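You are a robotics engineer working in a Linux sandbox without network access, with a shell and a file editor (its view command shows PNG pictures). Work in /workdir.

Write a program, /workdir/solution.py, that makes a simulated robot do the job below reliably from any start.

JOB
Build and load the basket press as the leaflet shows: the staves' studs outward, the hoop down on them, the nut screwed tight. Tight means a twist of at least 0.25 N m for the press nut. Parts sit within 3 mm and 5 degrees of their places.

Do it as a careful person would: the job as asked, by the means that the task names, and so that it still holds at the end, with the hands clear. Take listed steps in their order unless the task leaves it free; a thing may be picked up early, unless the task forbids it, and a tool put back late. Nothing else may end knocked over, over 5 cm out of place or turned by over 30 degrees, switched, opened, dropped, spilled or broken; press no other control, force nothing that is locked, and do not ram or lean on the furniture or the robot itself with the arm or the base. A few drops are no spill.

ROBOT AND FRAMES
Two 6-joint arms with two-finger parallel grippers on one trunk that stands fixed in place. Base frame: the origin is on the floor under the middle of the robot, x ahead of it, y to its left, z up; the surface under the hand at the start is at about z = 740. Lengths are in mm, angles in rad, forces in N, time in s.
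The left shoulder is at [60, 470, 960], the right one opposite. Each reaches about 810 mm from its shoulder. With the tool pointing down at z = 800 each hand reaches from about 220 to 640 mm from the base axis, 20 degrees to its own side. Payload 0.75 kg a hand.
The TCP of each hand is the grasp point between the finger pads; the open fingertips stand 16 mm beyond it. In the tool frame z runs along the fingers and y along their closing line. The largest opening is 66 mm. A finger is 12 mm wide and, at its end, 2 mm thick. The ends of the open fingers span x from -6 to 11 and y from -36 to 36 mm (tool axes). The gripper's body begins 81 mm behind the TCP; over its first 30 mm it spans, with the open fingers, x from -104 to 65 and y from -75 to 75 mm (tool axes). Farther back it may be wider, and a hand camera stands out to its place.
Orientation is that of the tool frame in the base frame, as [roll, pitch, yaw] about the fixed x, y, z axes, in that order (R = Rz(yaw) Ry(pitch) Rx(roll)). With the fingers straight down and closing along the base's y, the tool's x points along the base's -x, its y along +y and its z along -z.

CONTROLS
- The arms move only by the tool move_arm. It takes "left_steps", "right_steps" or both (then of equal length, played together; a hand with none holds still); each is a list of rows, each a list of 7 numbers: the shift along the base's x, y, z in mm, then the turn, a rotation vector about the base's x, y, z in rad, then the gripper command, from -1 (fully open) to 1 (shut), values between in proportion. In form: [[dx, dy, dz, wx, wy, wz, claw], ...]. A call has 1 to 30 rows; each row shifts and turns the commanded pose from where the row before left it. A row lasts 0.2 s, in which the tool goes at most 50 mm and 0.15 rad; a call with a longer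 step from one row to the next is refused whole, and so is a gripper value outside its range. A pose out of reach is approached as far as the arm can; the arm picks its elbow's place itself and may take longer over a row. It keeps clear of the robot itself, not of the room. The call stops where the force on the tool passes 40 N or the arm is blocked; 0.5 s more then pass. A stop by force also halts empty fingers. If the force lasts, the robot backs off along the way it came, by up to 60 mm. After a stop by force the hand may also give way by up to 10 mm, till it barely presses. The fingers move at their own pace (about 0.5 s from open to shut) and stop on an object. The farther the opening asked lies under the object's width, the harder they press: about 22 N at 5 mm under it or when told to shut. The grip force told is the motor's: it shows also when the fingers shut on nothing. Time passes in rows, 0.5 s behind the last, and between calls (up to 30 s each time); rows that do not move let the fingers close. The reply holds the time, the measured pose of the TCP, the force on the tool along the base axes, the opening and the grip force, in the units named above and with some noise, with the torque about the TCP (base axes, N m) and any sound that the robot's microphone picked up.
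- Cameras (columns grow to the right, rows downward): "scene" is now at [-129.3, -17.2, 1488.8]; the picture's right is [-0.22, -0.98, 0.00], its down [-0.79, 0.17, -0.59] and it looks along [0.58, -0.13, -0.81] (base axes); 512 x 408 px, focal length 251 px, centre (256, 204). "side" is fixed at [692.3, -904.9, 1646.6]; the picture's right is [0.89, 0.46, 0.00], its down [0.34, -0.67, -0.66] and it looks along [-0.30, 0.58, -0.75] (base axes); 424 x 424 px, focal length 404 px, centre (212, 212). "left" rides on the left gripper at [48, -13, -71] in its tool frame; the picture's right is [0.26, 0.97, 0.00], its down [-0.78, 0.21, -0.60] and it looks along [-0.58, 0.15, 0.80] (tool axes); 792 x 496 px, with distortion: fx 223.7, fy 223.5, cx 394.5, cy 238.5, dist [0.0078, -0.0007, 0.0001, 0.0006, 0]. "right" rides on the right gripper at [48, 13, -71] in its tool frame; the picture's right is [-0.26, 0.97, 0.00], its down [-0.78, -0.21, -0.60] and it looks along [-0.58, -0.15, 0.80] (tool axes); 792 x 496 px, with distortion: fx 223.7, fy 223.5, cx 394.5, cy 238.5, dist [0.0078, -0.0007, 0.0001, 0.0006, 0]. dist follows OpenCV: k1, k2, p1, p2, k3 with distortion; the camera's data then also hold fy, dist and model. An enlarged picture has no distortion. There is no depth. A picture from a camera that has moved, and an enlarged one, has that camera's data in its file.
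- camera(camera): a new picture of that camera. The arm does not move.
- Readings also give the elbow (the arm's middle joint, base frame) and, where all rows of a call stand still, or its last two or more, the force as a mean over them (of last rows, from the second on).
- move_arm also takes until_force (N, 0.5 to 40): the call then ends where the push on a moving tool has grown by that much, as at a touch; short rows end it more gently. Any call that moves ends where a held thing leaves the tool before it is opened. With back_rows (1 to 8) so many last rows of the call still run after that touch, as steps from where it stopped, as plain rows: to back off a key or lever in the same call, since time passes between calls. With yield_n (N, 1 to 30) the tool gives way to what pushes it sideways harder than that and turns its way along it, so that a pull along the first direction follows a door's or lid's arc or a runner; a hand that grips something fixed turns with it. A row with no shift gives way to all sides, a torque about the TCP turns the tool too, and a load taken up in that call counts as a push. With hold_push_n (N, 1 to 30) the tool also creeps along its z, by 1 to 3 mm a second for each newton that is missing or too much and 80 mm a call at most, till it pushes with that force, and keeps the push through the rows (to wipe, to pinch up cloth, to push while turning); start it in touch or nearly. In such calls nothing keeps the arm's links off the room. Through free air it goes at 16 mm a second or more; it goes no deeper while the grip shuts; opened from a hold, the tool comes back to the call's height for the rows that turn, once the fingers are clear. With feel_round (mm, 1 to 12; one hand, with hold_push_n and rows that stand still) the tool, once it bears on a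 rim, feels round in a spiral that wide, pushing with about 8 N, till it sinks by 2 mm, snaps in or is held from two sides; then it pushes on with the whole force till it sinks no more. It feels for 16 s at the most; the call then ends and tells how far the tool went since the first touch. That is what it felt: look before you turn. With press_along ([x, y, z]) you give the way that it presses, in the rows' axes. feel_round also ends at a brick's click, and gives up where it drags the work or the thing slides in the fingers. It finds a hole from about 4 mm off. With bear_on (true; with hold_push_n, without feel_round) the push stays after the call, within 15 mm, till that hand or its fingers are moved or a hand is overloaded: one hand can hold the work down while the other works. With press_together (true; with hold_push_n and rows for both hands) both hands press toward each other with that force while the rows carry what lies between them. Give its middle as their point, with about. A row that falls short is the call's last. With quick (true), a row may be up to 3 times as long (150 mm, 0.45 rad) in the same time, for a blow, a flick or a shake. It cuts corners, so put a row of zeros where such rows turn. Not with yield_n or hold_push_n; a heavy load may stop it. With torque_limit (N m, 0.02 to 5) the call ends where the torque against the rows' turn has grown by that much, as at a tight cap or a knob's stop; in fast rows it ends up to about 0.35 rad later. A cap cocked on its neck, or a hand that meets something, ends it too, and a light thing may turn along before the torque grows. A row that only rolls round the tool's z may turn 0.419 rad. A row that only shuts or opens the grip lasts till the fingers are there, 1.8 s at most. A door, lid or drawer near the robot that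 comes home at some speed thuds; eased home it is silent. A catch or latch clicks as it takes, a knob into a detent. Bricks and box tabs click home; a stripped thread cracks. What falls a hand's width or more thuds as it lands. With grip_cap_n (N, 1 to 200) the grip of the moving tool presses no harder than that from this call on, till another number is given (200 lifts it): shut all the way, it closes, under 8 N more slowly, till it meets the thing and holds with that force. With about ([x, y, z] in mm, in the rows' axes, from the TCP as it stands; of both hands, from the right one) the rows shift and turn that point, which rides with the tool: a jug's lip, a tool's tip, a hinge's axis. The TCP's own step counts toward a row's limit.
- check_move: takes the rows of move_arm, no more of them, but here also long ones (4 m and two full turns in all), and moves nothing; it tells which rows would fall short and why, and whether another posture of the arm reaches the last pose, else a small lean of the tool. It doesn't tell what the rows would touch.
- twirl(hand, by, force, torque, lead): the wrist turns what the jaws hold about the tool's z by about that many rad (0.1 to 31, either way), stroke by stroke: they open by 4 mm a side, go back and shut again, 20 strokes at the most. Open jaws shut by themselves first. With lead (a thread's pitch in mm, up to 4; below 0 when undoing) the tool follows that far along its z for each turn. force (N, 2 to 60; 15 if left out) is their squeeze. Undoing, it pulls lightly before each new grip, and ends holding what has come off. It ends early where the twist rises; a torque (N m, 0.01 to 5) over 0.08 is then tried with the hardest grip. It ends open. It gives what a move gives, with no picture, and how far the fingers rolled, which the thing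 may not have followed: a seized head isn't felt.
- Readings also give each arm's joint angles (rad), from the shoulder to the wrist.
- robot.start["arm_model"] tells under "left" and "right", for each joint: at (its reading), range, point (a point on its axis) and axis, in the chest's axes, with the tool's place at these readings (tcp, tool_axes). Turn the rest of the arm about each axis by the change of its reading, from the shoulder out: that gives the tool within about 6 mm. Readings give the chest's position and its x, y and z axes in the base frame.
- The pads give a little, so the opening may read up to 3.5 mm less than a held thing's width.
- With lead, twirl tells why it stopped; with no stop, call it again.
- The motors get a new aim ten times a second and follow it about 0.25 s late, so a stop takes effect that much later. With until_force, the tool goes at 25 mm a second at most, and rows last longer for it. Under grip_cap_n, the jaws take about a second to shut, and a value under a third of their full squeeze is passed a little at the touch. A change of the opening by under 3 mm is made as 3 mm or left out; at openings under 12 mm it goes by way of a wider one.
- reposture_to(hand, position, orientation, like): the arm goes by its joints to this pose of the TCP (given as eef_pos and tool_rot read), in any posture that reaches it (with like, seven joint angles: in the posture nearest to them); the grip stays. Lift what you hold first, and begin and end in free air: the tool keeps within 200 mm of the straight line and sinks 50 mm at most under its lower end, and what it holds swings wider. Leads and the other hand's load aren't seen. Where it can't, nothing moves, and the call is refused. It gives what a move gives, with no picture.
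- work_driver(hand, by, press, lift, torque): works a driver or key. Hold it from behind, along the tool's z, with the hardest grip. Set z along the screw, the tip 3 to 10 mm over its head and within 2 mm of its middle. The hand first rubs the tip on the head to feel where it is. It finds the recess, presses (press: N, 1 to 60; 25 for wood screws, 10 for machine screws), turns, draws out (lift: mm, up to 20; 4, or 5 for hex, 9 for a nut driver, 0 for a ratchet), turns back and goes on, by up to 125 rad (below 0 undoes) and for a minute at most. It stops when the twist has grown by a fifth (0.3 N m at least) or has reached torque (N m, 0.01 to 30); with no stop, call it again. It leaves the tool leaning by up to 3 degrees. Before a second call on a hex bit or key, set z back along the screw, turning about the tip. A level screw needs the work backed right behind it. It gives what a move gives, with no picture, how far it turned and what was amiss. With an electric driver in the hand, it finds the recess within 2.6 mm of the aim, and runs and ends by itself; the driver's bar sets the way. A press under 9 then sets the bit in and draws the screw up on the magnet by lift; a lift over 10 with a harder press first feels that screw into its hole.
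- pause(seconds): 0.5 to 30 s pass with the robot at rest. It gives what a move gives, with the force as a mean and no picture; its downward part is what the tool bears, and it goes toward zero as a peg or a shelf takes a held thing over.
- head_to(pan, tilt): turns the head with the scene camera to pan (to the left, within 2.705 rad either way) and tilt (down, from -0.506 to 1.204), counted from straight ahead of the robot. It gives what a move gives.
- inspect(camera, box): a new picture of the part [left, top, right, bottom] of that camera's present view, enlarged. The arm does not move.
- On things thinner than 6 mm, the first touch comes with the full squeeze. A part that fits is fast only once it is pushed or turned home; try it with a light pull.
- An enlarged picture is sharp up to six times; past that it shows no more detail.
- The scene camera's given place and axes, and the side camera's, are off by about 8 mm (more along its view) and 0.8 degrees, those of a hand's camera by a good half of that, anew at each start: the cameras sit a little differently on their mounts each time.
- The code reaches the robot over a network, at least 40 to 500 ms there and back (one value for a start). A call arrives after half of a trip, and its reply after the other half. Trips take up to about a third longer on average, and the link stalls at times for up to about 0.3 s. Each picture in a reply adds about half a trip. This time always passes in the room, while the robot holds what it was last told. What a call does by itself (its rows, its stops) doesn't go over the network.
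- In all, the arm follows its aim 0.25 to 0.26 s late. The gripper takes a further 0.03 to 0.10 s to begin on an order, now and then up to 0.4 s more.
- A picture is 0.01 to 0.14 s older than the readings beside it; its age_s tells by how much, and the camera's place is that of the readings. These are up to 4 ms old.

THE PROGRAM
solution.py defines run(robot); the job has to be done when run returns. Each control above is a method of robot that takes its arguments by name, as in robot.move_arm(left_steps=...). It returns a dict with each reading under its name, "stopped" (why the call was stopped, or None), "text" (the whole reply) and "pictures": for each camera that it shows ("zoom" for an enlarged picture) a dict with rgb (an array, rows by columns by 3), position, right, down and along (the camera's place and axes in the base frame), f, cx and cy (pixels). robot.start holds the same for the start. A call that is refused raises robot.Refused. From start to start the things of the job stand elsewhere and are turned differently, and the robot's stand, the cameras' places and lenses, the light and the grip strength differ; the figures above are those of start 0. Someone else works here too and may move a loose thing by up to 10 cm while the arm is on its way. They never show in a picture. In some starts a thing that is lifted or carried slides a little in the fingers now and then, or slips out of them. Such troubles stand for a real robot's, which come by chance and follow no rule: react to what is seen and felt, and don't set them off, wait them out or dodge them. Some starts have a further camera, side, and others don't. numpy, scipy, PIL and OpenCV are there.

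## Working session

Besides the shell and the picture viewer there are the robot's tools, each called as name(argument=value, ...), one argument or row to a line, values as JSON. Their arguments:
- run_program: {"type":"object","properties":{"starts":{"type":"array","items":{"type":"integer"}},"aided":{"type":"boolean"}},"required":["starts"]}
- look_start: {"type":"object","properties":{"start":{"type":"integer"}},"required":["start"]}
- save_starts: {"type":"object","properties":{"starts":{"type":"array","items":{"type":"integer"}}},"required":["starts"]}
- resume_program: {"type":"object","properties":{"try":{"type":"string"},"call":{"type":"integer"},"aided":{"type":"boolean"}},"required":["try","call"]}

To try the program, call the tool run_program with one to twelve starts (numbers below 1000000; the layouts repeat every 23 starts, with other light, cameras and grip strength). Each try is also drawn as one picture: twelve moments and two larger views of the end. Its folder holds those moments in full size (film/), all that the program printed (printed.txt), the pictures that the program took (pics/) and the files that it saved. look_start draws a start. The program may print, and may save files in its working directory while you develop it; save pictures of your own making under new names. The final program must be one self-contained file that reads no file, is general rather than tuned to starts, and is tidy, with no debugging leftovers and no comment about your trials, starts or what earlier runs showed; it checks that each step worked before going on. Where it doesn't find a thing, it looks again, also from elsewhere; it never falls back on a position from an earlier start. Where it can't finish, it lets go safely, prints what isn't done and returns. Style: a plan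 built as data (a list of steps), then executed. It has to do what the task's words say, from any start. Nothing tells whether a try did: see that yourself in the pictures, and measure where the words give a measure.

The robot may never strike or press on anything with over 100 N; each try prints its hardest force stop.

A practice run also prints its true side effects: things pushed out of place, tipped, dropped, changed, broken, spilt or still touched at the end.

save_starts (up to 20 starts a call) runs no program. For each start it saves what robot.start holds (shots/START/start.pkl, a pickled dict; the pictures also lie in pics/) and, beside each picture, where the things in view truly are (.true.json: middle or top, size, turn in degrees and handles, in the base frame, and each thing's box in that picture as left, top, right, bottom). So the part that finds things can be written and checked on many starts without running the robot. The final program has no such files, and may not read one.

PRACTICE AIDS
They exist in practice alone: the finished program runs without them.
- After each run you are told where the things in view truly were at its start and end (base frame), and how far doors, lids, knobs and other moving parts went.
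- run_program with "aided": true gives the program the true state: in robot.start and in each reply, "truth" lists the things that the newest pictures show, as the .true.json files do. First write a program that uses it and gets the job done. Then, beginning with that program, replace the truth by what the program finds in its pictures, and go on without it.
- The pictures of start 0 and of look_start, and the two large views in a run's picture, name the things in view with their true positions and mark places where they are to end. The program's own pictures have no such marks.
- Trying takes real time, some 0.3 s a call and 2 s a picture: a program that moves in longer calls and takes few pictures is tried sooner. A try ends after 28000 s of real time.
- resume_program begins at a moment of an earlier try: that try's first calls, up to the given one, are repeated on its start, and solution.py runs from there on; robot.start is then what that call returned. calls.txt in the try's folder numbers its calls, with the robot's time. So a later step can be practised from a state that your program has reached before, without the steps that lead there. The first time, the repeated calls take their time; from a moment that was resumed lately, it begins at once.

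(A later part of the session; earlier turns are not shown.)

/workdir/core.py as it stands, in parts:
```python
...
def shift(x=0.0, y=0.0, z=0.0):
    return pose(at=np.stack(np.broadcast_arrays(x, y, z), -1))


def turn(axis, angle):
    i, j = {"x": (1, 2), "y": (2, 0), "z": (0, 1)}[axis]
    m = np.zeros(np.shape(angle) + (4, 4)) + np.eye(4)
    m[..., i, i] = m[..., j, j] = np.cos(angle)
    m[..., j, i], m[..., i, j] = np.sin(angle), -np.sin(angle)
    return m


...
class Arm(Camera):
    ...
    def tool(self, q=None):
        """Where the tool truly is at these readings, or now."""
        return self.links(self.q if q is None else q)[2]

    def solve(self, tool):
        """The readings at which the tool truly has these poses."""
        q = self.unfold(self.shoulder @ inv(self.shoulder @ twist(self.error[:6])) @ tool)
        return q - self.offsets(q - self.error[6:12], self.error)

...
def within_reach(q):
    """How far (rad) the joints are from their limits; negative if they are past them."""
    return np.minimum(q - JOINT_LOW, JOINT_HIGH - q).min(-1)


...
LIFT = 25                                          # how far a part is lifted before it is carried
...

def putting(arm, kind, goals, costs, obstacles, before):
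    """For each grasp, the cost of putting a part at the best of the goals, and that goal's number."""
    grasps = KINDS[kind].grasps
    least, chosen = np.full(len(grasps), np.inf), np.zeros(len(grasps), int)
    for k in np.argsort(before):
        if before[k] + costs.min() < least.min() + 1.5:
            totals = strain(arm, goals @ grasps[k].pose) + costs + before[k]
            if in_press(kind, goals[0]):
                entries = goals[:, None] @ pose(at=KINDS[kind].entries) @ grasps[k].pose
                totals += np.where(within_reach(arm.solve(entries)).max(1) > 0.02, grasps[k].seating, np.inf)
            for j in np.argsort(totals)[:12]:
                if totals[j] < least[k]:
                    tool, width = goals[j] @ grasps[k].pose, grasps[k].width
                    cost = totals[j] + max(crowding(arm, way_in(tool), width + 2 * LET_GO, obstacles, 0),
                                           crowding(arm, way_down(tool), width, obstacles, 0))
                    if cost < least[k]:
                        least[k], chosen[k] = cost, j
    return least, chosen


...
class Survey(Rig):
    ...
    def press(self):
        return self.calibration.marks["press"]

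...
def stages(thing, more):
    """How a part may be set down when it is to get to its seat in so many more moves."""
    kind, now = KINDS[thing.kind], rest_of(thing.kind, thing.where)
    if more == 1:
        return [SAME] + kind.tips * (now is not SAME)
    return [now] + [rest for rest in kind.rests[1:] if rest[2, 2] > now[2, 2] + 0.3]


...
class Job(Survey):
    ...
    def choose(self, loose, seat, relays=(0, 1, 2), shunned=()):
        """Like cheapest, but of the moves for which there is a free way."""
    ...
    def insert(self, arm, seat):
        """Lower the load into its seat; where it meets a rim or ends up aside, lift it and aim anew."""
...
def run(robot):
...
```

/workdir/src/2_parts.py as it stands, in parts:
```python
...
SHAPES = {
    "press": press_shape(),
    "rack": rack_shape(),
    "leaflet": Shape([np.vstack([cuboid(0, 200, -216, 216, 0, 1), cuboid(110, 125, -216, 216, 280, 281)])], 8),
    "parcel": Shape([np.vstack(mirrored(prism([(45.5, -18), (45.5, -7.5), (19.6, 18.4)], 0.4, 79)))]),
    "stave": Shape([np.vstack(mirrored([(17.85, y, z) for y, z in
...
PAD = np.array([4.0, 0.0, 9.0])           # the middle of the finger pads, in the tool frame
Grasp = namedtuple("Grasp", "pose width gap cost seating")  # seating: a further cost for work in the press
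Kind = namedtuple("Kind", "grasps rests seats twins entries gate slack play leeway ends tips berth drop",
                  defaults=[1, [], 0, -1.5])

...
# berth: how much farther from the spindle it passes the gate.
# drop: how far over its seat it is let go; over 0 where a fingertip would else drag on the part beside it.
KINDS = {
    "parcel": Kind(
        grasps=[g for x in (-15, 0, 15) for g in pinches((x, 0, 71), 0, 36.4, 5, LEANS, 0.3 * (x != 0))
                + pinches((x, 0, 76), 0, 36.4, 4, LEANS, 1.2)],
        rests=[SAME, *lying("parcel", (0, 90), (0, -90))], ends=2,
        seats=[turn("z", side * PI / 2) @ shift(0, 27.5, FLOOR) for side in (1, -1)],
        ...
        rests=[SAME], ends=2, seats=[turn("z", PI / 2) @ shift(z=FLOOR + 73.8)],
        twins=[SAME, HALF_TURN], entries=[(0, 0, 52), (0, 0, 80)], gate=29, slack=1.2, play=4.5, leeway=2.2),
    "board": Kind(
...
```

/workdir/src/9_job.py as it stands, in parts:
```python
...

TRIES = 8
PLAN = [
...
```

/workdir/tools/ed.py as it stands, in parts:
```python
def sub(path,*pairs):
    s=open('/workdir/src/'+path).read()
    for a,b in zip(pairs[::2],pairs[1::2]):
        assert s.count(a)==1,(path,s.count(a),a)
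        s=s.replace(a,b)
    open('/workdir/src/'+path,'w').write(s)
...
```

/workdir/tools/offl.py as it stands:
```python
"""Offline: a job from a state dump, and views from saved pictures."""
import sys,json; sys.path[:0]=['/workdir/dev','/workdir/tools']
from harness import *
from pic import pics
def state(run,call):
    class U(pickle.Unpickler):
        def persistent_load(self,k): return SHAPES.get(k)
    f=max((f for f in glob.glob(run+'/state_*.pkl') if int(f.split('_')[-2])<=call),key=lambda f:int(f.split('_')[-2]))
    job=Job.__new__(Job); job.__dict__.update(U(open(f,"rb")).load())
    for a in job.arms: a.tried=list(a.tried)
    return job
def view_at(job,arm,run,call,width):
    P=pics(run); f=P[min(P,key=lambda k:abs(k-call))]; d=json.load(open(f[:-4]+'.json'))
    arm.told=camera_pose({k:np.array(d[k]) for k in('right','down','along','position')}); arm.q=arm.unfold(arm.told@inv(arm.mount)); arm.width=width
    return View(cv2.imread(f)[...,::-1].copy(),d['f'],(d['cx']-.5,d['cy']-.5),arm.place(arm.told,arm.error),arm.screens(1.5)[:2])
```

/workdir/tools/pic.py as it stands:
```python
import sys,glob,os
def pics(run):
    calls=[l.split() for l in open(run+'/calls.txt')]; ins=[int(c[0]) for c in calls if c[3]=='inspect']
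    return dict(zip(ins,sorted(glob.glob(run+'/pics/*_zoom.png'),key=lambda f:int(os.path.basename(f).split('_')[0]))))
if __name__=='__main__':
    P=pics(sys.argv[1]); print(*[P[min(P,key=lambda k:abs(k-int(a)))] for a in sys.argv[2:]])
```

View /tmp/m.png

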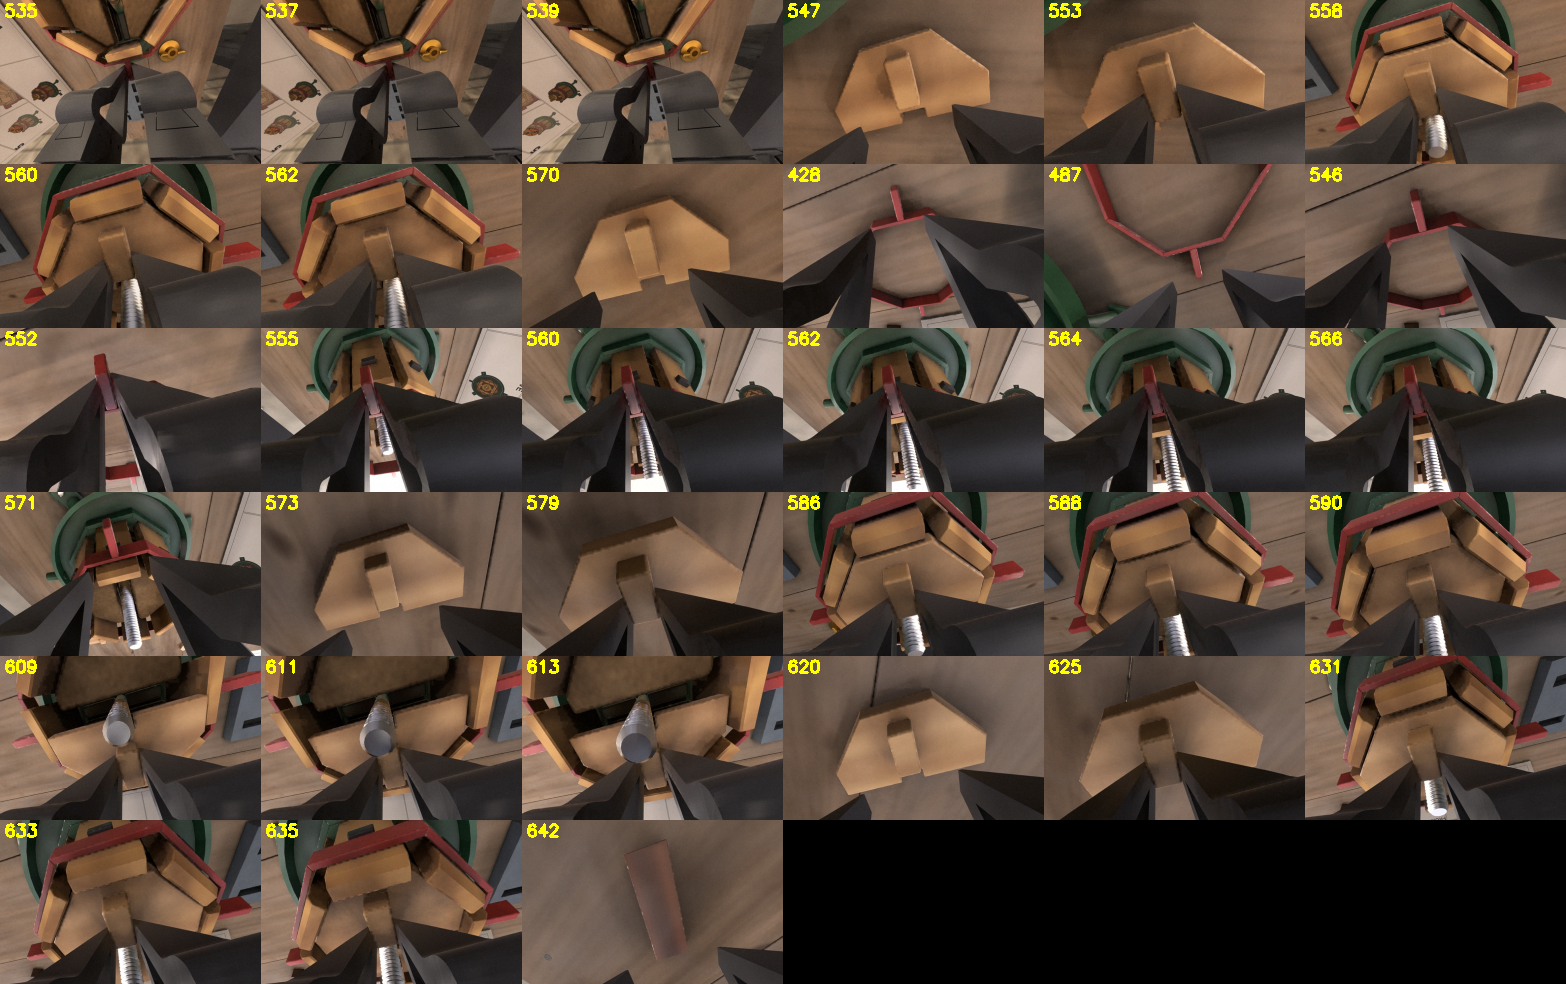

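```bash
cd /workdir && cat tools/ed.py tools/build.sh; sed -n 1,30p tools/dropplan.py; grep -h "^== .* hoop" runs/04[0-9]_*/log.txt runs/051*/log.txt | cut -c1-150 | head -50
```

```text
def sub(path,*pairs):
    s=open('/workdir/src/'+path).read()
    for a,b in zip(pairs[::2],pairs[1::2]):
        assert s.count(a)==1,(path,s.count(a),a)
        s=s.replace(a,b)
    open('/workdir/src/'+path,'w').write(s)
def between(path,a,b,new):
    s=open('/workdir/src/'+path).read(); i=s.index(a); j=s.index(b,i+1) if b else len(s)
    open('/workdir/src/'+path,'w').write(s[:i]+new+s[j:])
#!/bin/bash
cd /workdir && cat src/[0-9]*.py > core.py
"""Can the planner bring each tumbled part to a seat?"""
import sys; sys.path[:0]=['/workdir/dev','/workdir/tools']
from offl import *
from feas import desc
for a in sys.argv[1:]:
    s,i=map(int,a.split(':')); job=state(f'runs/029_start{s}',9999); job.__dict__.setdefault('headings',None)
    job.things=[Thing(k,w) for k,w in pickle.load(open(f'/tmp/found_{s}_{i}.pkl','rb'))]
    odd=[t for t in job.things if not t.upright() or t.corners()[:,2].min()>BENCH+10]
    odd.sort(key=lambda t:-t.frame()[2,3])
    for t in odd:
        if os.environ.get("K") and t.kind not in os.environ["K"]: job.things.remove(t); continue
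        t0=time.time(); out=[f'{s} {t.kind} {t.frame()[:3,3].round()} up {t.where[2,:3].round(1)}']
        for k in range(4):
            m,more=job.choose([t],0)
            if not m:
                c,_,arm,tools=best_nudge(job.arms,t,job.obstacles(t),job.bench)
                if c<99:
                    d=(tools[-1]-tools[0])[:3,3]; out.append('%s %s %.1f %s'%('SHOVE' if len(tools)>9 else 'FLICK',arm.name,c,d.round()))
                    if len(tools)>9: t.where=shift(*unit(d)*45)@t.where; continue
                    m=1; break
            if not m: out.append('!!'); break
            out.append(desc(m)+'>'*more); t.moves+=1
            if not more: break
            t.where=at_rest(t.kind,m.goal)
        if m: job.things.remove(t)
        print(*out,'%.0fs'%(time.time()-t0),flush=True)
== 525 hoop 0 right from [ 474. -252.  794.] to [ 428. -147.  864.] more 0 cost 0.9 w 6 pad [-77.   0.  10.] lean 1 swivel 0.00 0 1.6s
== 498 hoop 0 right from [ 626. -391.  741.] to [ 427. -104.  864.] more 0 cost 1.2 w 6 pad [-77.   0.  10.] lean 1 swivel 0.00 0 0.9s
== 517 hoop 0 right from [ 542. -265.  740.] to [428. -52. 864.] more 0 cost 1.2 w 6 pad [77.  0. 10.] lean 1 swivel 0.00 0 0.7s
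== 459 hoop 0 right from [ 542. -393.  740.] to [ 476. -154.  864.] more 0 cost 1.2 w 6 pad [-77.   0.  10.] lean 1 swivel 0.00 0 0.8s
== 566 hoop 0 right from [ 502. -396.  740.] to [ 429. -149.  864.] more 0 cost 1.1 w 6 pad [-77.   0.  10.] lean 30 swivel 0.00 0 0.8s
== 565 hoop 0 right from [ 520. -443.  740.] to [ 435. -202.  864.] more 0 cost 1.2 w 6 pad [77.  0. 10.] lean 1 swivel 0.00 0 1.6s
== 620 hoop 0 right from [ 449. -361.  741.] to [ 435. -202.  864.] more 0 cost 1.2 w 6 pad [77.  0. 10.] lean 15 swivel 0.00 0 0.6s
== 512 hoop 0 right from [ 602. -573.  741.] to [ 477. -203.  864.] more 0 cost 1.0 w 6 pad [-77.   0.  10.] lean 30 swivel 0.00 0 2.3s
== 752 hoop 0 right from [ 536. -387.  741.] to [ 540. -360.  740.] more 1 cost 3.0 w 6 pad [77.  0. 10.] lean 15 swivel 0.00 0 1.5s
== 769 hoop 0 right from [ 542. -360.  740.] to [ 482. -147.  864.] more 0 cost 1.2 w 6 pad [77.  0. 10.] lean 1 swivel 0.00 0 0.9s
== 817 hoop 0 right from [ 545. -364.  741.] to [ 482. -147.  864.] more 0 cost 1.3 w 6 pad [77.  0. 10.] lean 15 swivel 0.00 0 0.9s
== 560 hoop 0 right from [ 556. -369.  740.] to [ 432. -151.  864.] more 0 cost 0.8 w 6 pad [77.  0. 10.] lean 1 swivel 0.00 0 1.0s
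== 431 hoop 0 right from [ 555. -369.  740.] to [ 431. -151.  864.] more 0 cost 1.1 w 6 pad [77.  0. 10.] lean 1 swivel 0.00 0 1.0s
== 471 hoop 0 right from [ 702. -377.  738.] to [ 660. -320.  740.] more 1 cost 3.6 w 3 pad [-46. -46.  10.] lean 15 swivel 0.00 0 1.2s
== 489 hoop 0 right from [ 658. -320.  740.] to [482. -56. 864.] more 0 cost 1.1 w 6 pad [-77.   0.  10.] lean 30 swivel 0.00 0 1.7s
== 546 hoop 0 right from [ 520. -443.  741.] to [ 435. -203.  864.] more 0 cost 1.1 w 6 pad [77.  0. 10.] lean 1 swivel 0.00 0 1.0s
== 488 hoop 0 right from [ 520. -375.  740.] to [ 425. -202.  864.] more 0 cost 1.2 w 6 pad [-77.   0.  10.] lean 1 swivel 0.00 0 2.3s
== 374 hoop 0 right from [ 496. -447.  741.] to [ 432. -253.  864.] more 0 cost 1.5 w 6 pad [-77.   0.  10.] lean 1 swivel 0.00 0 1.3s
== 626 hoop 0 right from [ 523. -415.  741.] to [ 424. -154.  864.] more 0 cost 1.7 w 6 pad [-77.   0.  10.] lean 1 swivel 0.00 0 1.2s
```

```bash
cd /workdir && for f in runs/0[345]*/log.txt; do awk -v f=$f '/^== .* hoop/{p=1; l=$0; h=""} /^== /&&!/hoop/{p=0} p&&/held/{sub(/.*held/,""); sub(/ w .*/,""); h=$0} p&&/sits|PRINT/{split(l,a,"lean"); print substr(f,6,13), "lean" substr(a[2],1,4), h, substr($0,1,60); p=0}' $f; done | cut -c1-150; cat tools/offl.py
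```

```text
030_start103/ lean 1 s  [-0.6 -0.7 -0.2 -0.3  0.1  0.2]       sits True [-1.1  0.   0.   0.   0.   0.1]
030_start105/ lean 1 s  [ 0.8  0.  -0.  -0.2 -0.2  0. ]       sits True [-0.3 -0.1  0.   0.   0.  -0.2]
030_start107/ lean 30   [-1.8 -0.5 -1.3  0.2  0.5 -0.4]       sits True [-0.3  0.2  0.   0.   0.  -0.2]
030_start108/ lean 1 s  [ 0.8 -0.5  0.7  0.2  0.  -0.5]       sits True [-0.5  0.2  0.   0.   0.  -0.1]
031_start109/ lean 1 s  [-0.6 -0.2 -1.4 -0.4 -0.1 -0. ]       sits True [-0.7  1.1  0.   0.   0.   0.4]
031_start110/ lean 1 s  [ 0.  -0.6 -1.4 -0.4 -0.1  0.2]       sits True [-0.1 -0.5  0.   0.   0.  -0. ]
031_start111/ lean 30   [ 0.6  1.3  0.2  0.1 -0.8  0.4]       sits True [ 0.3 -0.4  0.   0.   0.  -0. ]
031_start112/ lean 15   [-0.1 -0.3 -0.7  1.5  1.2 -0.1]       sits True [-0.5  0.6  0.   0.   0.  -0.3]
032_start113/ lean 1 s  [-0.9 -0.6 -1.3  0.7  1.4 -0.4]       sits True [-1.   0.8  0.   0.   0.   0.1]
032_start114/ lean 30   [-0.3  0.   0.3 -0.1  0.1 -0.2]       sits True [ 0.2 -0.5  0.   0.   0.   0.1]
032_start115/ lean 1 s  [ 0.3  0.  -1.  -0.4 -0.5 -0.1]       sits True [ 0.8  0.6  0.   0.   0.  -0.3]
032_start116/ lean 1 s  [ 11.2   0.3 -33.6   0.  -26.4  -0.3]       sits True [ 0.5  0.4  0.   0.   0.  -0.1]
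042_start122/ lean 1 s  [ -1.1   1.2 -11.2   0.5   8.    0.3]       sits True [-0.5  1.2  0.   0.   0.   0.6]
042_start123/ lean 1 s  [ 0.4 -0.1 -6.1 -0.2 -4.   0.4]       sits True [-0.8 -0.9  0.   0.   0.  -0.2]
042_start124/ lean 1 s  [ 1.   0.8 -0.4  0.6  0.   0.1]       sits True [ 0.3 -0.3  0.   0.   0.   0. ]
042_start125/ lean 30   [ 0.6 -0.5  0.3  0.3 -0.2 -0.2]       sits True [ 0.9  0.1  0.   0.   0.  -0.1]
044_start105/ lean 1 s  PRINT FALL hoop row 23 of 49
044_start105/ lean 15   [ 0.8  0.5 -2.1 -1.2 -1.7 -0.5]       sits True [-0.1 -0.6  0.   0.   0.   0.1]
044_start107/ lean 30   [-0.2 -0.1 -0.9  0.1  0.1 -0.4]       sits True [-0.1  0.6  0.   0.   0.   0.1]
044_start108/ lean 15   [ 1.7  0.5 -4.7 -2.  -4.2 -0.5]       sits True [-0.6  0.6  0.   0.   0.   0.1]
048_start103/ lean 1 s  [-0.2 -0.4  0.4 -0.1 -0.2  0.2]       sits True [-1.4 -0.7  0.   0.   0.  -0. ]
048_start126/ lean 1 s  [-1.2 -0.3  0.5 -0.1 -0.1  0.1]       sits True [-0.4  0.4  0.   0.   0.  -0.4]
048_start127/ lean 30   [-0.2  0.3 -1.1 -0.3 -0.1  0.2]       sits True [ 0.5 -0.5  0.   0.   0.   0.1]
048_start128/ lean 1 s  [  0.9  -0.3 -11.7  -0.3  -8.1   0.7]       sits True [ 1.4 -0.4  0.   0.   0.  -0.2]
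051_start134/ lean 1 s  [-0.9 -0.4 -5.7  0.4  4.7 -0.3]       sits True [0.7 0.6 0.  0.  0.  0.1]
051_start135/ lean 1 s  [1.2 0.6 0.4 0.  0.1 0.2]       sits True [-0.3 -0.2  0.   0.   0.  -0.3]
051_start136/ lean 1 s  [-12.5   0.5 -34.1   0.4  27.2   0.3]       sits True [ 0.9  0.1  0.   0.   0.  -0.2]
"""Offline: a job from a state dump, and views from saved pictures."""
import sys,json; sys.path[:0]=['/workdir/dev','/workdir/tools']
from harness import *
from pic import pics
def state(run,call):
    class U(pickle.Unpickler):
        def persistent_load(self,k): return SHAPES.get(k)
    f=max((f for f in glob.glob(run+'/state_*.pkl') if int(f.split('_')[-2])<=call),key=lambda f:int(f.split('_')[-2]))
    job=Job.__new__(Job); job.__dict__.update(U(open(f,"rb")).load())
    for a in job.arms: a.tried=list(a.tried)
    return job
def view_at(job,arm,run,call,width):
    P=pics(run); f=P[min(P,key=lambda k:abs(k-call))]; d=json.load(open(f[:-4]+'.json'))
    arm.told=camera_pose({k:np.array(d[k]) for k in('right','down','along','position')}); arm.q=arm.unfold(arm.told@inv(arm.mount)); arm.width=width
    return View(cv2.imread(f)[...,::-1].copy(),d['f'],(d['cx']-.5,d['cy']-.5),arm.place(arm.told,arm.error),arm.screens(1.5)[:2])
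```

```bash
cd /workdir && python3 - <<'E'
import sys; sys.path.insert(0,'tools')
from ed import sub
sub('2_parts.py',
'''Kind = namedtuple("Kind", "grasps rests seats twins entries gate slack play leeway ends tips berth drop",
                  defaults=[1, [], 0, -1.5])''',
'''Kind = namedtuple("Kind", "grasps rests seats twins entries gate slack play leeway ends tips berth drop sag",
                  defaults=[1, [], 0, -1.5, 0])''',
'''# drop: how far over its seat it is let go; over 0 where a fingertip would else drag on the part beside it.
''','''# drop: how far over its seat it is let go; over 0 where a fingertip would else drag on the part beside it.
# sag: how far (rad) its weight may swing it down between the pads.
''',
'''gate=29, slack=1.2, play=4.5, leeway=2.2),''','''gate=29, slack=1.2, play=4.5, leeway=2.2, sag=0.6),''')
sub('7_plan.py',
'''def putting(arm, kind, goals, costs, obstacles, before):''',
'''def sagged(kind, grasp):
    """What becomes of a grasp's pose as the part swings down under its weight, in three stages."""
    pads = grasp.pose @ shift(*PAD)
    way = np.sign(np.cross(SHAPES[kind].middle - pads[:3, 3], (0, 0, 1)) @ pads[:3, 1])
    return pads @ turn("y", way * KINDS[kind].sag * np.arange(1, 4) / 3) @ shift(*-PAD)


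def putting(arm, kind, goals, costs, obstacles, before):''',
'''grasps[k].seating, np.inf)
''','''grasps[k].seating, np.inf)
                righted = shift(z=LIFT) @ goals[:, None] @ sagged(kind, grasps[k])
                totals += 0.7 * (within_reach(arm.solve(righted)) < 0).sum(1)
''')
E
tools/build.sh; awk 'length>120' core.py
cat > /tmp/hoopplan.py <<'E'
import sys; sys.path[:0]=['/workdir/dev','/workdir/tools']
from offl import *
import re
for log in sorted(glob.glob('runs/0[345]*/log.txt')):
    m=[l for l in open(log) if re.match(r'== \d+ hoop .* more 0',l)]
    if not m: continue
    n=int(m[0].split()[1]); run=os.path.dirname(log)
    try: job=state(run,n)
    except Exception as e: print(run,'x',e); continue
    hoop=[t for t in job.things if t.kind=='hoop']
    out=[]
    for sag in (0,0.6):
        KINDS['hoop']=KINDS['hoop']._replace(sag=sag)
        for a in job.arms: a.tried=[]
        try: mv,more=job.choose(hoop,0)
        except Exception as e: out.append(repr(e)[:40]); continue
        g=KINDS['hoop'].grasps[mv.grasp]; tool=mv.goal@g.pose
        KINDS['hoop']=KINDS['hoop']._replace(sag=0.6)
        sg=mv.goal@sagged('hoop',g)
        out.append('%s more %d cost %.1f ear %+.0f z %s spare %s zs %s'%(mv.arm.name[0],more,mv.cost,tool[1,3]-mv.goal[1,3],tool[1,2].round(1),within_reach(mv.arm.solve(shift(z=LIFT)@sg)).round(2),sg[-1,1,2].round(1)))
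    print(run[5:],job.press[:2,3].round(),*out,sep=' | ',flush=True)
E
OMP_NUM_THREADS=1 python3 /tmp/hoopplan.py
```

```text
030_start103 | [ 431. -151.] | r more 0 cost 0.8 ear -81 z -0.0 spare [0.87 0.78 0.75] zs 0.6 | r more 0 cost 0.8 ear -81 z -0.0 spare [0.87 0.78 0.75] zs 0.6
030_start105 | [ 435. -202.] | r more 0 cost 1.1 ear +81 z 0.0 spare [ 0.48  0.28 -0.22] zs -0.6 | r more 0 cost 1.2 ear -85 z 0.5 spare [0.83 0.88 0.79] zs 0.9
030_start107 | [ 477. -204.] | r more 0 cost 1.0 ear -85 z 0.5 spare [0.82 0.77 0.69] zs 0.9 | r more 0 cost 1.0 ear -85 z 0.5 spare [0.82 0.77 0.69] zs 0.9
030_start108 | [ 482. -147.] | r more 0 cost 1.1 ear -81 z -0.0 spare [0.75 0.78 0.79] zs 0.6 | r more 0 cost 1.1 ear -81 z -0.0 spare [0.75 0.78 0.79] zs 0.6
031_start109 | [ 431. -250.] | r more 0 cost 1.3 ear -81 z -0.0 spare [0.86 0.83 0.86] zs 0.6 | r more 0 cost 1.3 ear -81 z -0.0 spare [0.86 0.83 0.86] zs 0.6
031_start110 | [ 431. -150.] | r more 0 cost 1.2 ear -81 z -0.0 spare [0.84 0.75 0.72] zs 0.6 | r more 0 cost 1.2 ear -81 z -0.0 spare [0.84 0.75 0.72] zs 0.6
031_start111 | [ 424. -203.] | r more 0 cost 1.1 ear -85 z 0.5 spare [0.76 0.85 0.81] zs 0.9 | r more 0 cost 1.1 ear -85 z 0.5 spare [0.76 0.85 0.81] zs 0.9
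031_start112 | [ 430. -251.] | r more 0 cost 2.0 ear +83 z -0.3 spare [ 0.41  0.2  -0.  ] zs -0.8 | r more 0 cost 2.0 ear -83 z 0.3 spare [0.84 0.89 0.91] zs 0.8
032_start113 | [ 424. -151.] | r more 0 cost 1.6 ear +81 z 0.0 spare [ 0.25 -0.22 -0.22] zs -0.6 | r more 0 cost 1.6 ear -81 z -0.0 spare [0.79 0.7  0.67] zs 0.6
032_start114 | [ 434. -153.] | r more 0 cost 1.0 ear -85 z 0.5 spare [0.77 0.84 0.78] zs 0.9 | r more 0 cost 1.0 ear -85 z 0.5 spare [0.77 0.84 0.78] zs 0.9
032_start115 | [ 385. -196.] | r more 0 cost 1.2 ear -81 z -0.0 spare [0.82 0.76 0.77] zs 0.6 | r more 0 cost 1.2 ear -81 z -0.0 spare [0.82 0.76 0.77] zs 0.6
032_start116 | [ 376. -201.] | r more 0 cost 1.1 ear +81 z 0.0 spare [0.64 0.47 0.24] zs -0.6 | r more 0 cost 1.1 ear +81 z 0.0 spare [0.64 0.47 0.24] zs -0.6
041_start102 | [ 428. -147.] | r more 0 cost 0.9 ear -81 z -0.0 spare [0.85 0.75 0.72] zs 0.6 | r more 0 cost 0.9 ear -81 z -0.0 spare [0.85 0.75 0.72] zs 0.6
042_start122 | [ 427. -104.] | r more 0 cost 1.2 ear -81 z -0.0 spare [0.82 0.7  0.64] zs 0.6 | r more 0 cost 1.2 ear -81 z -0.0 spare [0.82 0.7  0.64] zs 0.6
042_start123 | [428. -52.] | r more 0 cost 1.2 ear -81 z -0.0 spare [0.73 0.72 0.61] zs 0.6 | r more 0 cost 1.2 ear -81 z -0.0 spare [0.73 0.72 0.61] zs 0.6
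042_start124 | [ 476. -154.] | r more 0 cost 1.2 ear -81 z -0.0 spare [0.78 0.81 0.78] zs 0.6 | r more 0 cost 1.2 ear -81 z -0.0 spare [0.78 0.81 0.78] zs 0.6
042_start125 | [ 429. -149.] | r more 0 cost 1.1 ear -85 z 0.5 spare [0.74 0.82 0.79] zs 0.9 | r more 0 cost 1.1 ear -85 z 0.5 spare [0.74 0.82 0.79] zs 0.9
044_start105 | [ 435. -202.] | r more 0 cost 1.2 ear +81 z 0.0 spare [ 0.48  0.28 -0.22] zs -0.6 | r more 0 cost 1.2 ear -85 z 0.5 spare [0.83 0.88 0.79] zs 0.9
044_start107 | [ 477. -203.] | r more 0 cost 1.0 ear -85 z 0.5 spare [0.82 0.77 0.69] zs 0.9 | r more 0 cost 1.0 ear -85 z 0.5 spare [0.82 0.77 0.69] zs 0.9
044_start108 | [ 482. -147.] | r more 0 cost 1.2 ear -81 z -0.0 spare [0.75 0.78 0.79] zs 0.6 | r more 0 cost 1.2 ear -81 z -0.0 spare [0.75 0.78 0.79] zs 0.6
048_start103 | [ 432. -151.] | r more 0 cost 0.8 ear -81 z -0.0 spare [0.87 0.78 0.75] zs 0.6 | r more 0 cost 0.8 ear -81 z -0.0 spare [0.87 0.78 0.75] zs 0.6
048_start126 | [ 431. -151.] | r more 0 cost 1.1 ear -81 z -0.0 spare [0.87 0.78 0.75] zs 0.6 | r more 0 cost 1.1 ear -81 z -0.0 spare [0.87 0.78 0.75] zs 0.6
048_start127 | [482. -56.] | r more 0 cost 1.1 ear -85 z 0.5 spare [0.69 0.67 0.62] zs 0.9 | r more 0 cost 1.1 ear -85 z 0.5 spare [0.69 0.67 0.62] zs 0.9
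048_start128 | [ 435. -203.] | r more 0 cost 1.1 ear +81 z 0.0 spare [ 0.48  0.28 -0.22] zs -0.6 | r more 0 cost 1.1 ear -81 z -0.0 spare [0.86 0.8  0.8 ] zs 0.6
051_start134 | [ 425. -202.] | r more 0 cost 1.2 ear -81 z -0.0 spare [0.78 0.72 0.72] zs 0.6 | r more 0 cost 1.2 ear -81 z -0.0 spare [0.78 0.72 0.72] zs 0.6
051_start135 | [ 432. -253.] | r more 0 cost 1.5 ear +73 z -0.0 spare [0.66 0.48 0.28] zs -0.6 | r more 0 cost 1.5 ear +73 z -0.0 spare [0.66 0.48 0.28] zs -0.6
051_start136 | [ 424. -154.] | r more 0 cost 1.7 ear -81 z -0.0 spare [0.79 0.7  0.67] zs 0.6 | r more 0 cost 1.7 ear -81 z -0.0 spare [0.79 0.7  0.67] zs 0.6
```

```bash
cd /workdir && sed -i 's/^TRIES = 8/TRIES = 10/' src/9_job.py && tools/build.sh && cat src/1_geo.py src/8_survey.py
```

```text
"""Build and load the basket press with two arms, guided by edge models of its parts."""
from collections import namedtuple
from copy import copy
from functools import lru_cache
from itertools import cycle, product

import cv2
import numpy as np
from scipy.optimize import least_squares
from scipy.spatial import ConvexHull
from scipy.spatial.transform import Rotation

cv2.setNumThreads(1)
PI = np.pi


# ---------------------------------------------------------------- poses (4 x 4, mm and rad)

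def pose(rot=np.eye(3), at=(0, 0, 0)):
    rot, at = np.asarray(rot), np.asarray(at)
    m = np.zeros(np.broadcast_shapes(rot.shape[:-2], at.shape[:-1]) + (4, 4))
    m[..., :3, :3], m[..., :3, 3], m[..., 3, 3] = rot, at, 1
    return m


def shift(x=0.0, y=0.0, z=0.0):
    return pose(at=np.stack(np.broadcast_arrays(x, y, z), -1))


def turn(axis, angle):
    i, j = {"x": (1, 2), "y": (2, 0), "z": (0, 1)}[axis]
    m = np.zeros(np.shape(angle) + (4, 4)) + np.eye(4)
    m[..., i, i] = m[..., j, j] = np.cos(angle)
    m[..., j, i], m[..., i, j] = np.sin(angle), -np.sin(angle)
    return m


def inv(m):
    back = np.swapaxes(m[..., :3, :3], -1, -2)
    return pose(back, -(back @ m[..., :3, 3:])[..., 0])


def carry(m, points):
    moved = np.asarray(points, float) @ np.swapaxes(m[..., :3, :3], -1, -2)
    return moved + (m[:3, 3] if m.ndim == 2 else m[..., None, :3, 3])


def twist(six):
    """The pose that shifts by the first three numbers and turns by the last three."""
    six = np.array(six, float)
    return pose(Rotation.from_rotvec(six[..., 3:]).as_matrix(), six[..., :3])


def untwist(m):
    return np.concatenate([m[..., :3, 3], Rotation.from_matrix(m[..., :3, :3]).as_rotvec()], -1)


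def levelled(where, height):
    """A pose without its tilt, at a given height."""
    return shift(*where[:2, 3], height) @ turn("z", np.arctan2(where[1, 0], where[0, 0]))


def beside(where, offset):
    """A pose moved by an offset along its own heading, across it, and straight up."""
    return shift(*levelled(where, 0)[:3, :3] @ offset) @ where


def length(v):
    return np.linalg.norm(v, axis=-1)


def unit(v):
    return v / np.maximum(length(v), 1e-9)[..., None]


# ---------------------------------------------------------------- solid models

def prism(outline, *heights):
    return np.array([(x, y, z) for x, y in outline for z in heights], float)


def cuboid(x0, x1, y0, y1, z0, z1):
    return prism([(x0, y0), (x1, y0), (x1, y1), (x0, y1)], z0, z1)


def lathe(*profile, sides=24):
    """The convex solid through circles of the given (radius, height)."""
    a = (np.arange(sides) + 0.5) * 2 * PI / sides
    return np.vstack([prism(r * np.c_[np.cos(a), np.sin(a)], z) for r, z in profile])


def around(solid, count):
    return [carry(turn("z", 2 * PI * k / count), solid) for k in range(count)]


def ring(*profile, sides):
    """A many-sided ring with a convex section of (apothem, height) points."""
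    return around([(r, s * r * np.tan(PI / sides), z) for r, z in profile for s in (-1, 1)], sides)


def wall(inner, outer, z0, z1, sides):
    return ring((inner, z0), (outer, z0), (outer, z1), (inner, z1), sides=sides)


def mirrored(solid):
    return [np.array(solid, float), np.array(solid) * (-1.0, 1, 1)]


class Bulk:
    """A union of convex solids."""

    def __init__(self, solids):
        self.solids = list(solids)
        planes = [np.unique(ConvexHull(solid).equations.round(6), axis=0) for solid in self.solids]
        self.planes = np.vstack(planes)
        self.first = np.cumsum([0] + [len(p) for p in planes[:-1]])
        self.corners = np.vstack(self.solids)
        self.low, self.high = self.corners.min(0), self.corners.max(0)
        self.middle = (self.low + self.high) / 2
        self.radius = length(self.corners - self.middle).max()

    def distance(self, points):
        """A lower bound of each point's distance, negative inside."""
        heights = self.planes[:, :3] @ points.T + self.planes[:, 3:]
        return np.maximum.reduceat(heights, self.first).min(0) if len(points) else np.zeros(0)

    def hides(self, eye, points, grow=-0.15):
        """Which of the points this bulk, grown by some mm, hides from the eye."""
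        rays = points - eye
        near = length(np.cross(rays, self.middle - eye)) < (self.radius + 5) * length(rays)
        hidden = np.zeros(len(points), bool)
        if near.any():
            height = (self.planes[:, :3] @ eye + self.planes[:, 3] - grow)[:, None]
            slope = self.planes[:, :3] @ rays[near].T + 1e-12
            cut = -height / slope
            enter = np.maximum.reduceat(np.where(slope < 0, cut, 0), self.first)
            leave = np.minimum.reduceat(np.where(slope > 0, cut, 1), self.first)
            hidden[near] = (enter < np.minimum(leave, 1)).any(0)
        return hidden


class Shape(Bulk):
    """A bulk with points along the edges that a camera can see, and a plainer bulk to keep clear of."""

    def __init__(self, solids, step=2.0, plain=None):
        super().__init__(solids)
        self.bulk = Bulk(plain) if plain else self
        rng, rows = np.random.default_rng(0), []
        volumes = np.array([ConvexHull(solid).volume for solid in self.solids])
        self.inside = np.array([rng.dirichlet(np.full(len(self.solids[k]), 0.5)) @ self.solids[k]
                                for k in rng.choice(len(volumes), 60, p=volumes / volumes.sum())])
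        for solid in self.solids:
            hull = ConvexHull(solid)
            for i, k in np.ndindex(hull.neighbors.shape):
                j = hull.neighbors[i, k]
                n1, n2 = hull.equations[[i, j], :3]
                if j > i and n1 @ n2 < 0.9999:
                    a, b = solid[np.delete(hull.simplices[i], k)]
                    count = max(1, round(length(b - a) / step))
                    rows += [(a + (b - a) * (s + 0.5) / count, unit(b - a), n1, n2) for s in range(count)]
        points, along, n1, n2 = np.array(rows).transpose(1, 0, 2)
        filled = np.mean([self.distance(points + 0.3 * (np.cos(a) * n1 + np.sin(a) * np.cross(along, n1))) < 0
                          for a in (np.arange(72) + 0.5) * PI / 36], axis=0)
        crease = np.abs(filled - 0.5) > 0.06
        keep = (filled < 0.9) & (crease | ((filled < 0.49) & ((n1 * n2).sum(1) > 0.8)))
        self.points, self.along, self.n1, self.n2, self.crease = (a[keep] for a in (points, along, n1, n2, crease))

    def edges(self, eye):
        """The numbers of the edge points that are in sight of the eye."""
        rays = eye - self.points
        outline = (self.n1 * rays).sum(1) * (self.n2 * rays).sum(1) < 0
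        index = np.flatnonzero(self.crease | outline)
        return index[~self.hides(eye, self.points[index])]


# ---------------------------------------------------------------- what stands where

STOCK = [kind for kind in KINDS for _ in KINDS[kind].seats]
UNSEEN = Bulk([cuboid(170, 900, -900, 600, BENCH, BENCH + SPINDLE)])  # where things may stand before they are found
SIGHTINGS = [("right", "press", 7), ("right", "rack", 3), ("left", "press", 4), ("left", "rack", 5)]
OUTLOOKS = [("right", 280, -480, 0, 0), ("right", 480, -360, 0.25, 0), ("right", 280, -160, 0, 0),
            ("right", 380, -140, 0, PI), ("right", 520, -200, 0.25, PI),
            ("left", 280, 250, 0, 0), ("left", 480, 160, 0.25, 0), ("left", 420, 180, 0, PI)]


class Survey(Rig):
    """The robot with its knowledge of the bench."""

    def __init__(self, robot):
        super().__init__(robot)
        self.things, self.scenery, self.bench = [], [], None
        self.headings = cycle((PI / 2, -PI / 2, 0.5, -0.5))

    @property
    def press(self):
        return self.calibration.marks["press"]

    def fixtures(self):
        return [(SHAPES[name], where) for name, where in self.calibration.marks.items()] + self.scenery

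    def obstacles(self, *without):
        bodies = [thing.body() for thing in self.things if thing not in without] + self.fixtures()
        return [(shape.bulk, where) for shape, where in bodies] + [(DECK, SAME)] + [(UNSEEN, SAME)] * (not self.bench)

    def assembly(self, *without):
        """The press with the parts that are in it."""
        return [(SHAPES["press"], self.press)] + [thing.body() for thing in self.things
                                                  if thing.seat is not None and thing not in without]

    def screens(self, thing):
        """All that may hide a thing."""
        return [(*body, 0.5) for body in self.assembly(thing)] + [
            (*other.body(), 1.5) for other in self.things if other.seat is None and other is not thing]

    def travel(self, arm, tool, opening=None):
        """Take an arm to a pose through free air, with the other one out of its way."""
        for mover in sorted(self.arms, key=lambda a: a is arm):
            goal = mover.solve(tool if mover is arm else mover.home)
            if np.abs(goal - mover.q).max() > (0.01 if mover is arm else 0.1):
                load = [mover.load.thing] if mover.load else []
                width = opening if mover is arm and opening else mover.width
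                stops = route(mover, mover.q, goal, width, self.obstacles(*load), mover.load)
                if stops is None:
                    raise Trouble(f"the {mover.name} arm finds no free way")
                self.sweep(mover, stops, opening if mover is arm else None)

    def park(self):
        self.travel(self.right, self.right.home)

    def find_fixtures(self):
        """Find the press and the rack with the head camera, which is turned for a second and a third look."""
        self.park()
        for pan in (None, 0.15, -0.3):
            if pan:
                self.robot.head_to(pan=pan, tilt=0.9)
                self.scene.told = camera_pose(self.robot.camera(camera="scene")["pictures"]["scene"])
            evidence = Evidence([self.panorama()], [], -120)
            finds = [evidence.seek(name, 6)[0] for name in ("press", "rack")]
            if min(find.score for find in finds) > 0.3:
                self.calibration.marks = {find.kind: levelled(find.where, BENCH) for find in finds}
                return
        raise Trouble("the press and the rack are not both in sight")

    def sighting(self, camera, mark, spread):
        """Add a look at the press or the rack to the calibration; gives the view in that thing's frame, or None."""
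        shape, where = SHAPES[mark], self.calibration.marks[mark]
        view = self.look(camera, carry(where, shape.corners), 1.6 * spread)
        fit = hunt(view, [(shape, where)], where, (spread,) * 3 + (spread / 300,) * 3)
        if fit.share < 0.4 or fit.count < 100:
            return None
        self.calibration.add(camera, camera.told, view, mark, fit)
        self.calibration.adjust()
        return View(view.rgb, view.f, view.centre, inv(fit.motion @ where) @ view.camera)

    def calibrate(self):
        """Learn where the cameras and hands truly are, from many sides of the press and the rack."""
        for mark in self.calibration.marks:
            self.sighting(self.scene, mark, 8)
        taken, views = {arm: [arm.q] for arm in self.arms}, {"press": [], "rack": []}
        for name, mark, count in SIGHTINGS:
            arm = getattr(self, name)
            target = carry(self.calibration.marks[mark], SHAPES[mark].middle * 0.7)
            for q in viewpoints(arm, target, taken[arm], count):
                self.travel(arm, arm.tool(q))
                view = self.sighting(arm, mark, 18 if len(taken[arm]) < 4 else 8)
                if view:
                    taken[arm].append(q)
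                    views[mark].append(view)
        if min(len(stops) for stops in taken.values()) < 6 or np.median(np.abs(self.calibration.residual)) > 1.5:
            raise Trouble("the cameras do not agree on where the press is")
        self.calibration.marks["press"] = self.press @ facing(views["press"], Thing("press", SAME), [])

    def overviews(self, heading):
        """Wide views from high over the bench with both hand cameras, turned by a heading."""
        views = []
        for name, x, y, lean, yaw in OUTLOOKS:
            arm = getattr(self, name)
            tool = shift(x, y, BENCH + 350) @ turn("y", -lean) @ turn("z", yaw + heading - 0.27 * arm.side) @ DOWN
            if within_reach(arm.solve(tool)) > 0:
                self.travel(arm, tool, 14)
                views.append(self.mosaic(arm, np.zeros(2), 2, 2, 1))
        return views

    def take_stock(self):
        """Find all the parts that are not in the press; while some are missing, look from other sides."""
        seated = [thing for thing in self.things if thing.seat is not None]
        wanted = list(STOCK)
        for thing in seated:
            wanted.remove(thing.kind)
        self.park()
        views = [self.panorama()]
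        if not self.scenery:
            leaflet = Evidence(views, self.fixtures(), self.press[1, 3]).leaflet()
            self.scenery = [(SHAPES["leaflet"], leaflet.where)] * int(leaflet.score > 0.3)
        known = self.fixtures() + [thing.body() for thing in seated]
        hints = [(thing.kind, thing.where) for thing in self.things if thing.seat is None]
        hints += [(kind, self.press @ seat) for kind in wanted[:1] for seat in KINDS[kind].seats if self.bench]
        for again in range(3):
            views = views[:1] + views[1:][-8:] + self.overviews(next(self.headings) if again else 0)
            loose, missing = inventory(views, known, wanted, self.press[1, 3], hints)
            if not missing:
                break
        self.things = seated + loose
        if not self.bench:
            corners = [carry(where, shape.corners) for shape, where in self.fixtures()[:2] + [t.body() for t in loose]]
            self.bench = Bulk([prism(np.vstack(corners)[:, :2], BENCH - 100, BENCH + 100)])
```

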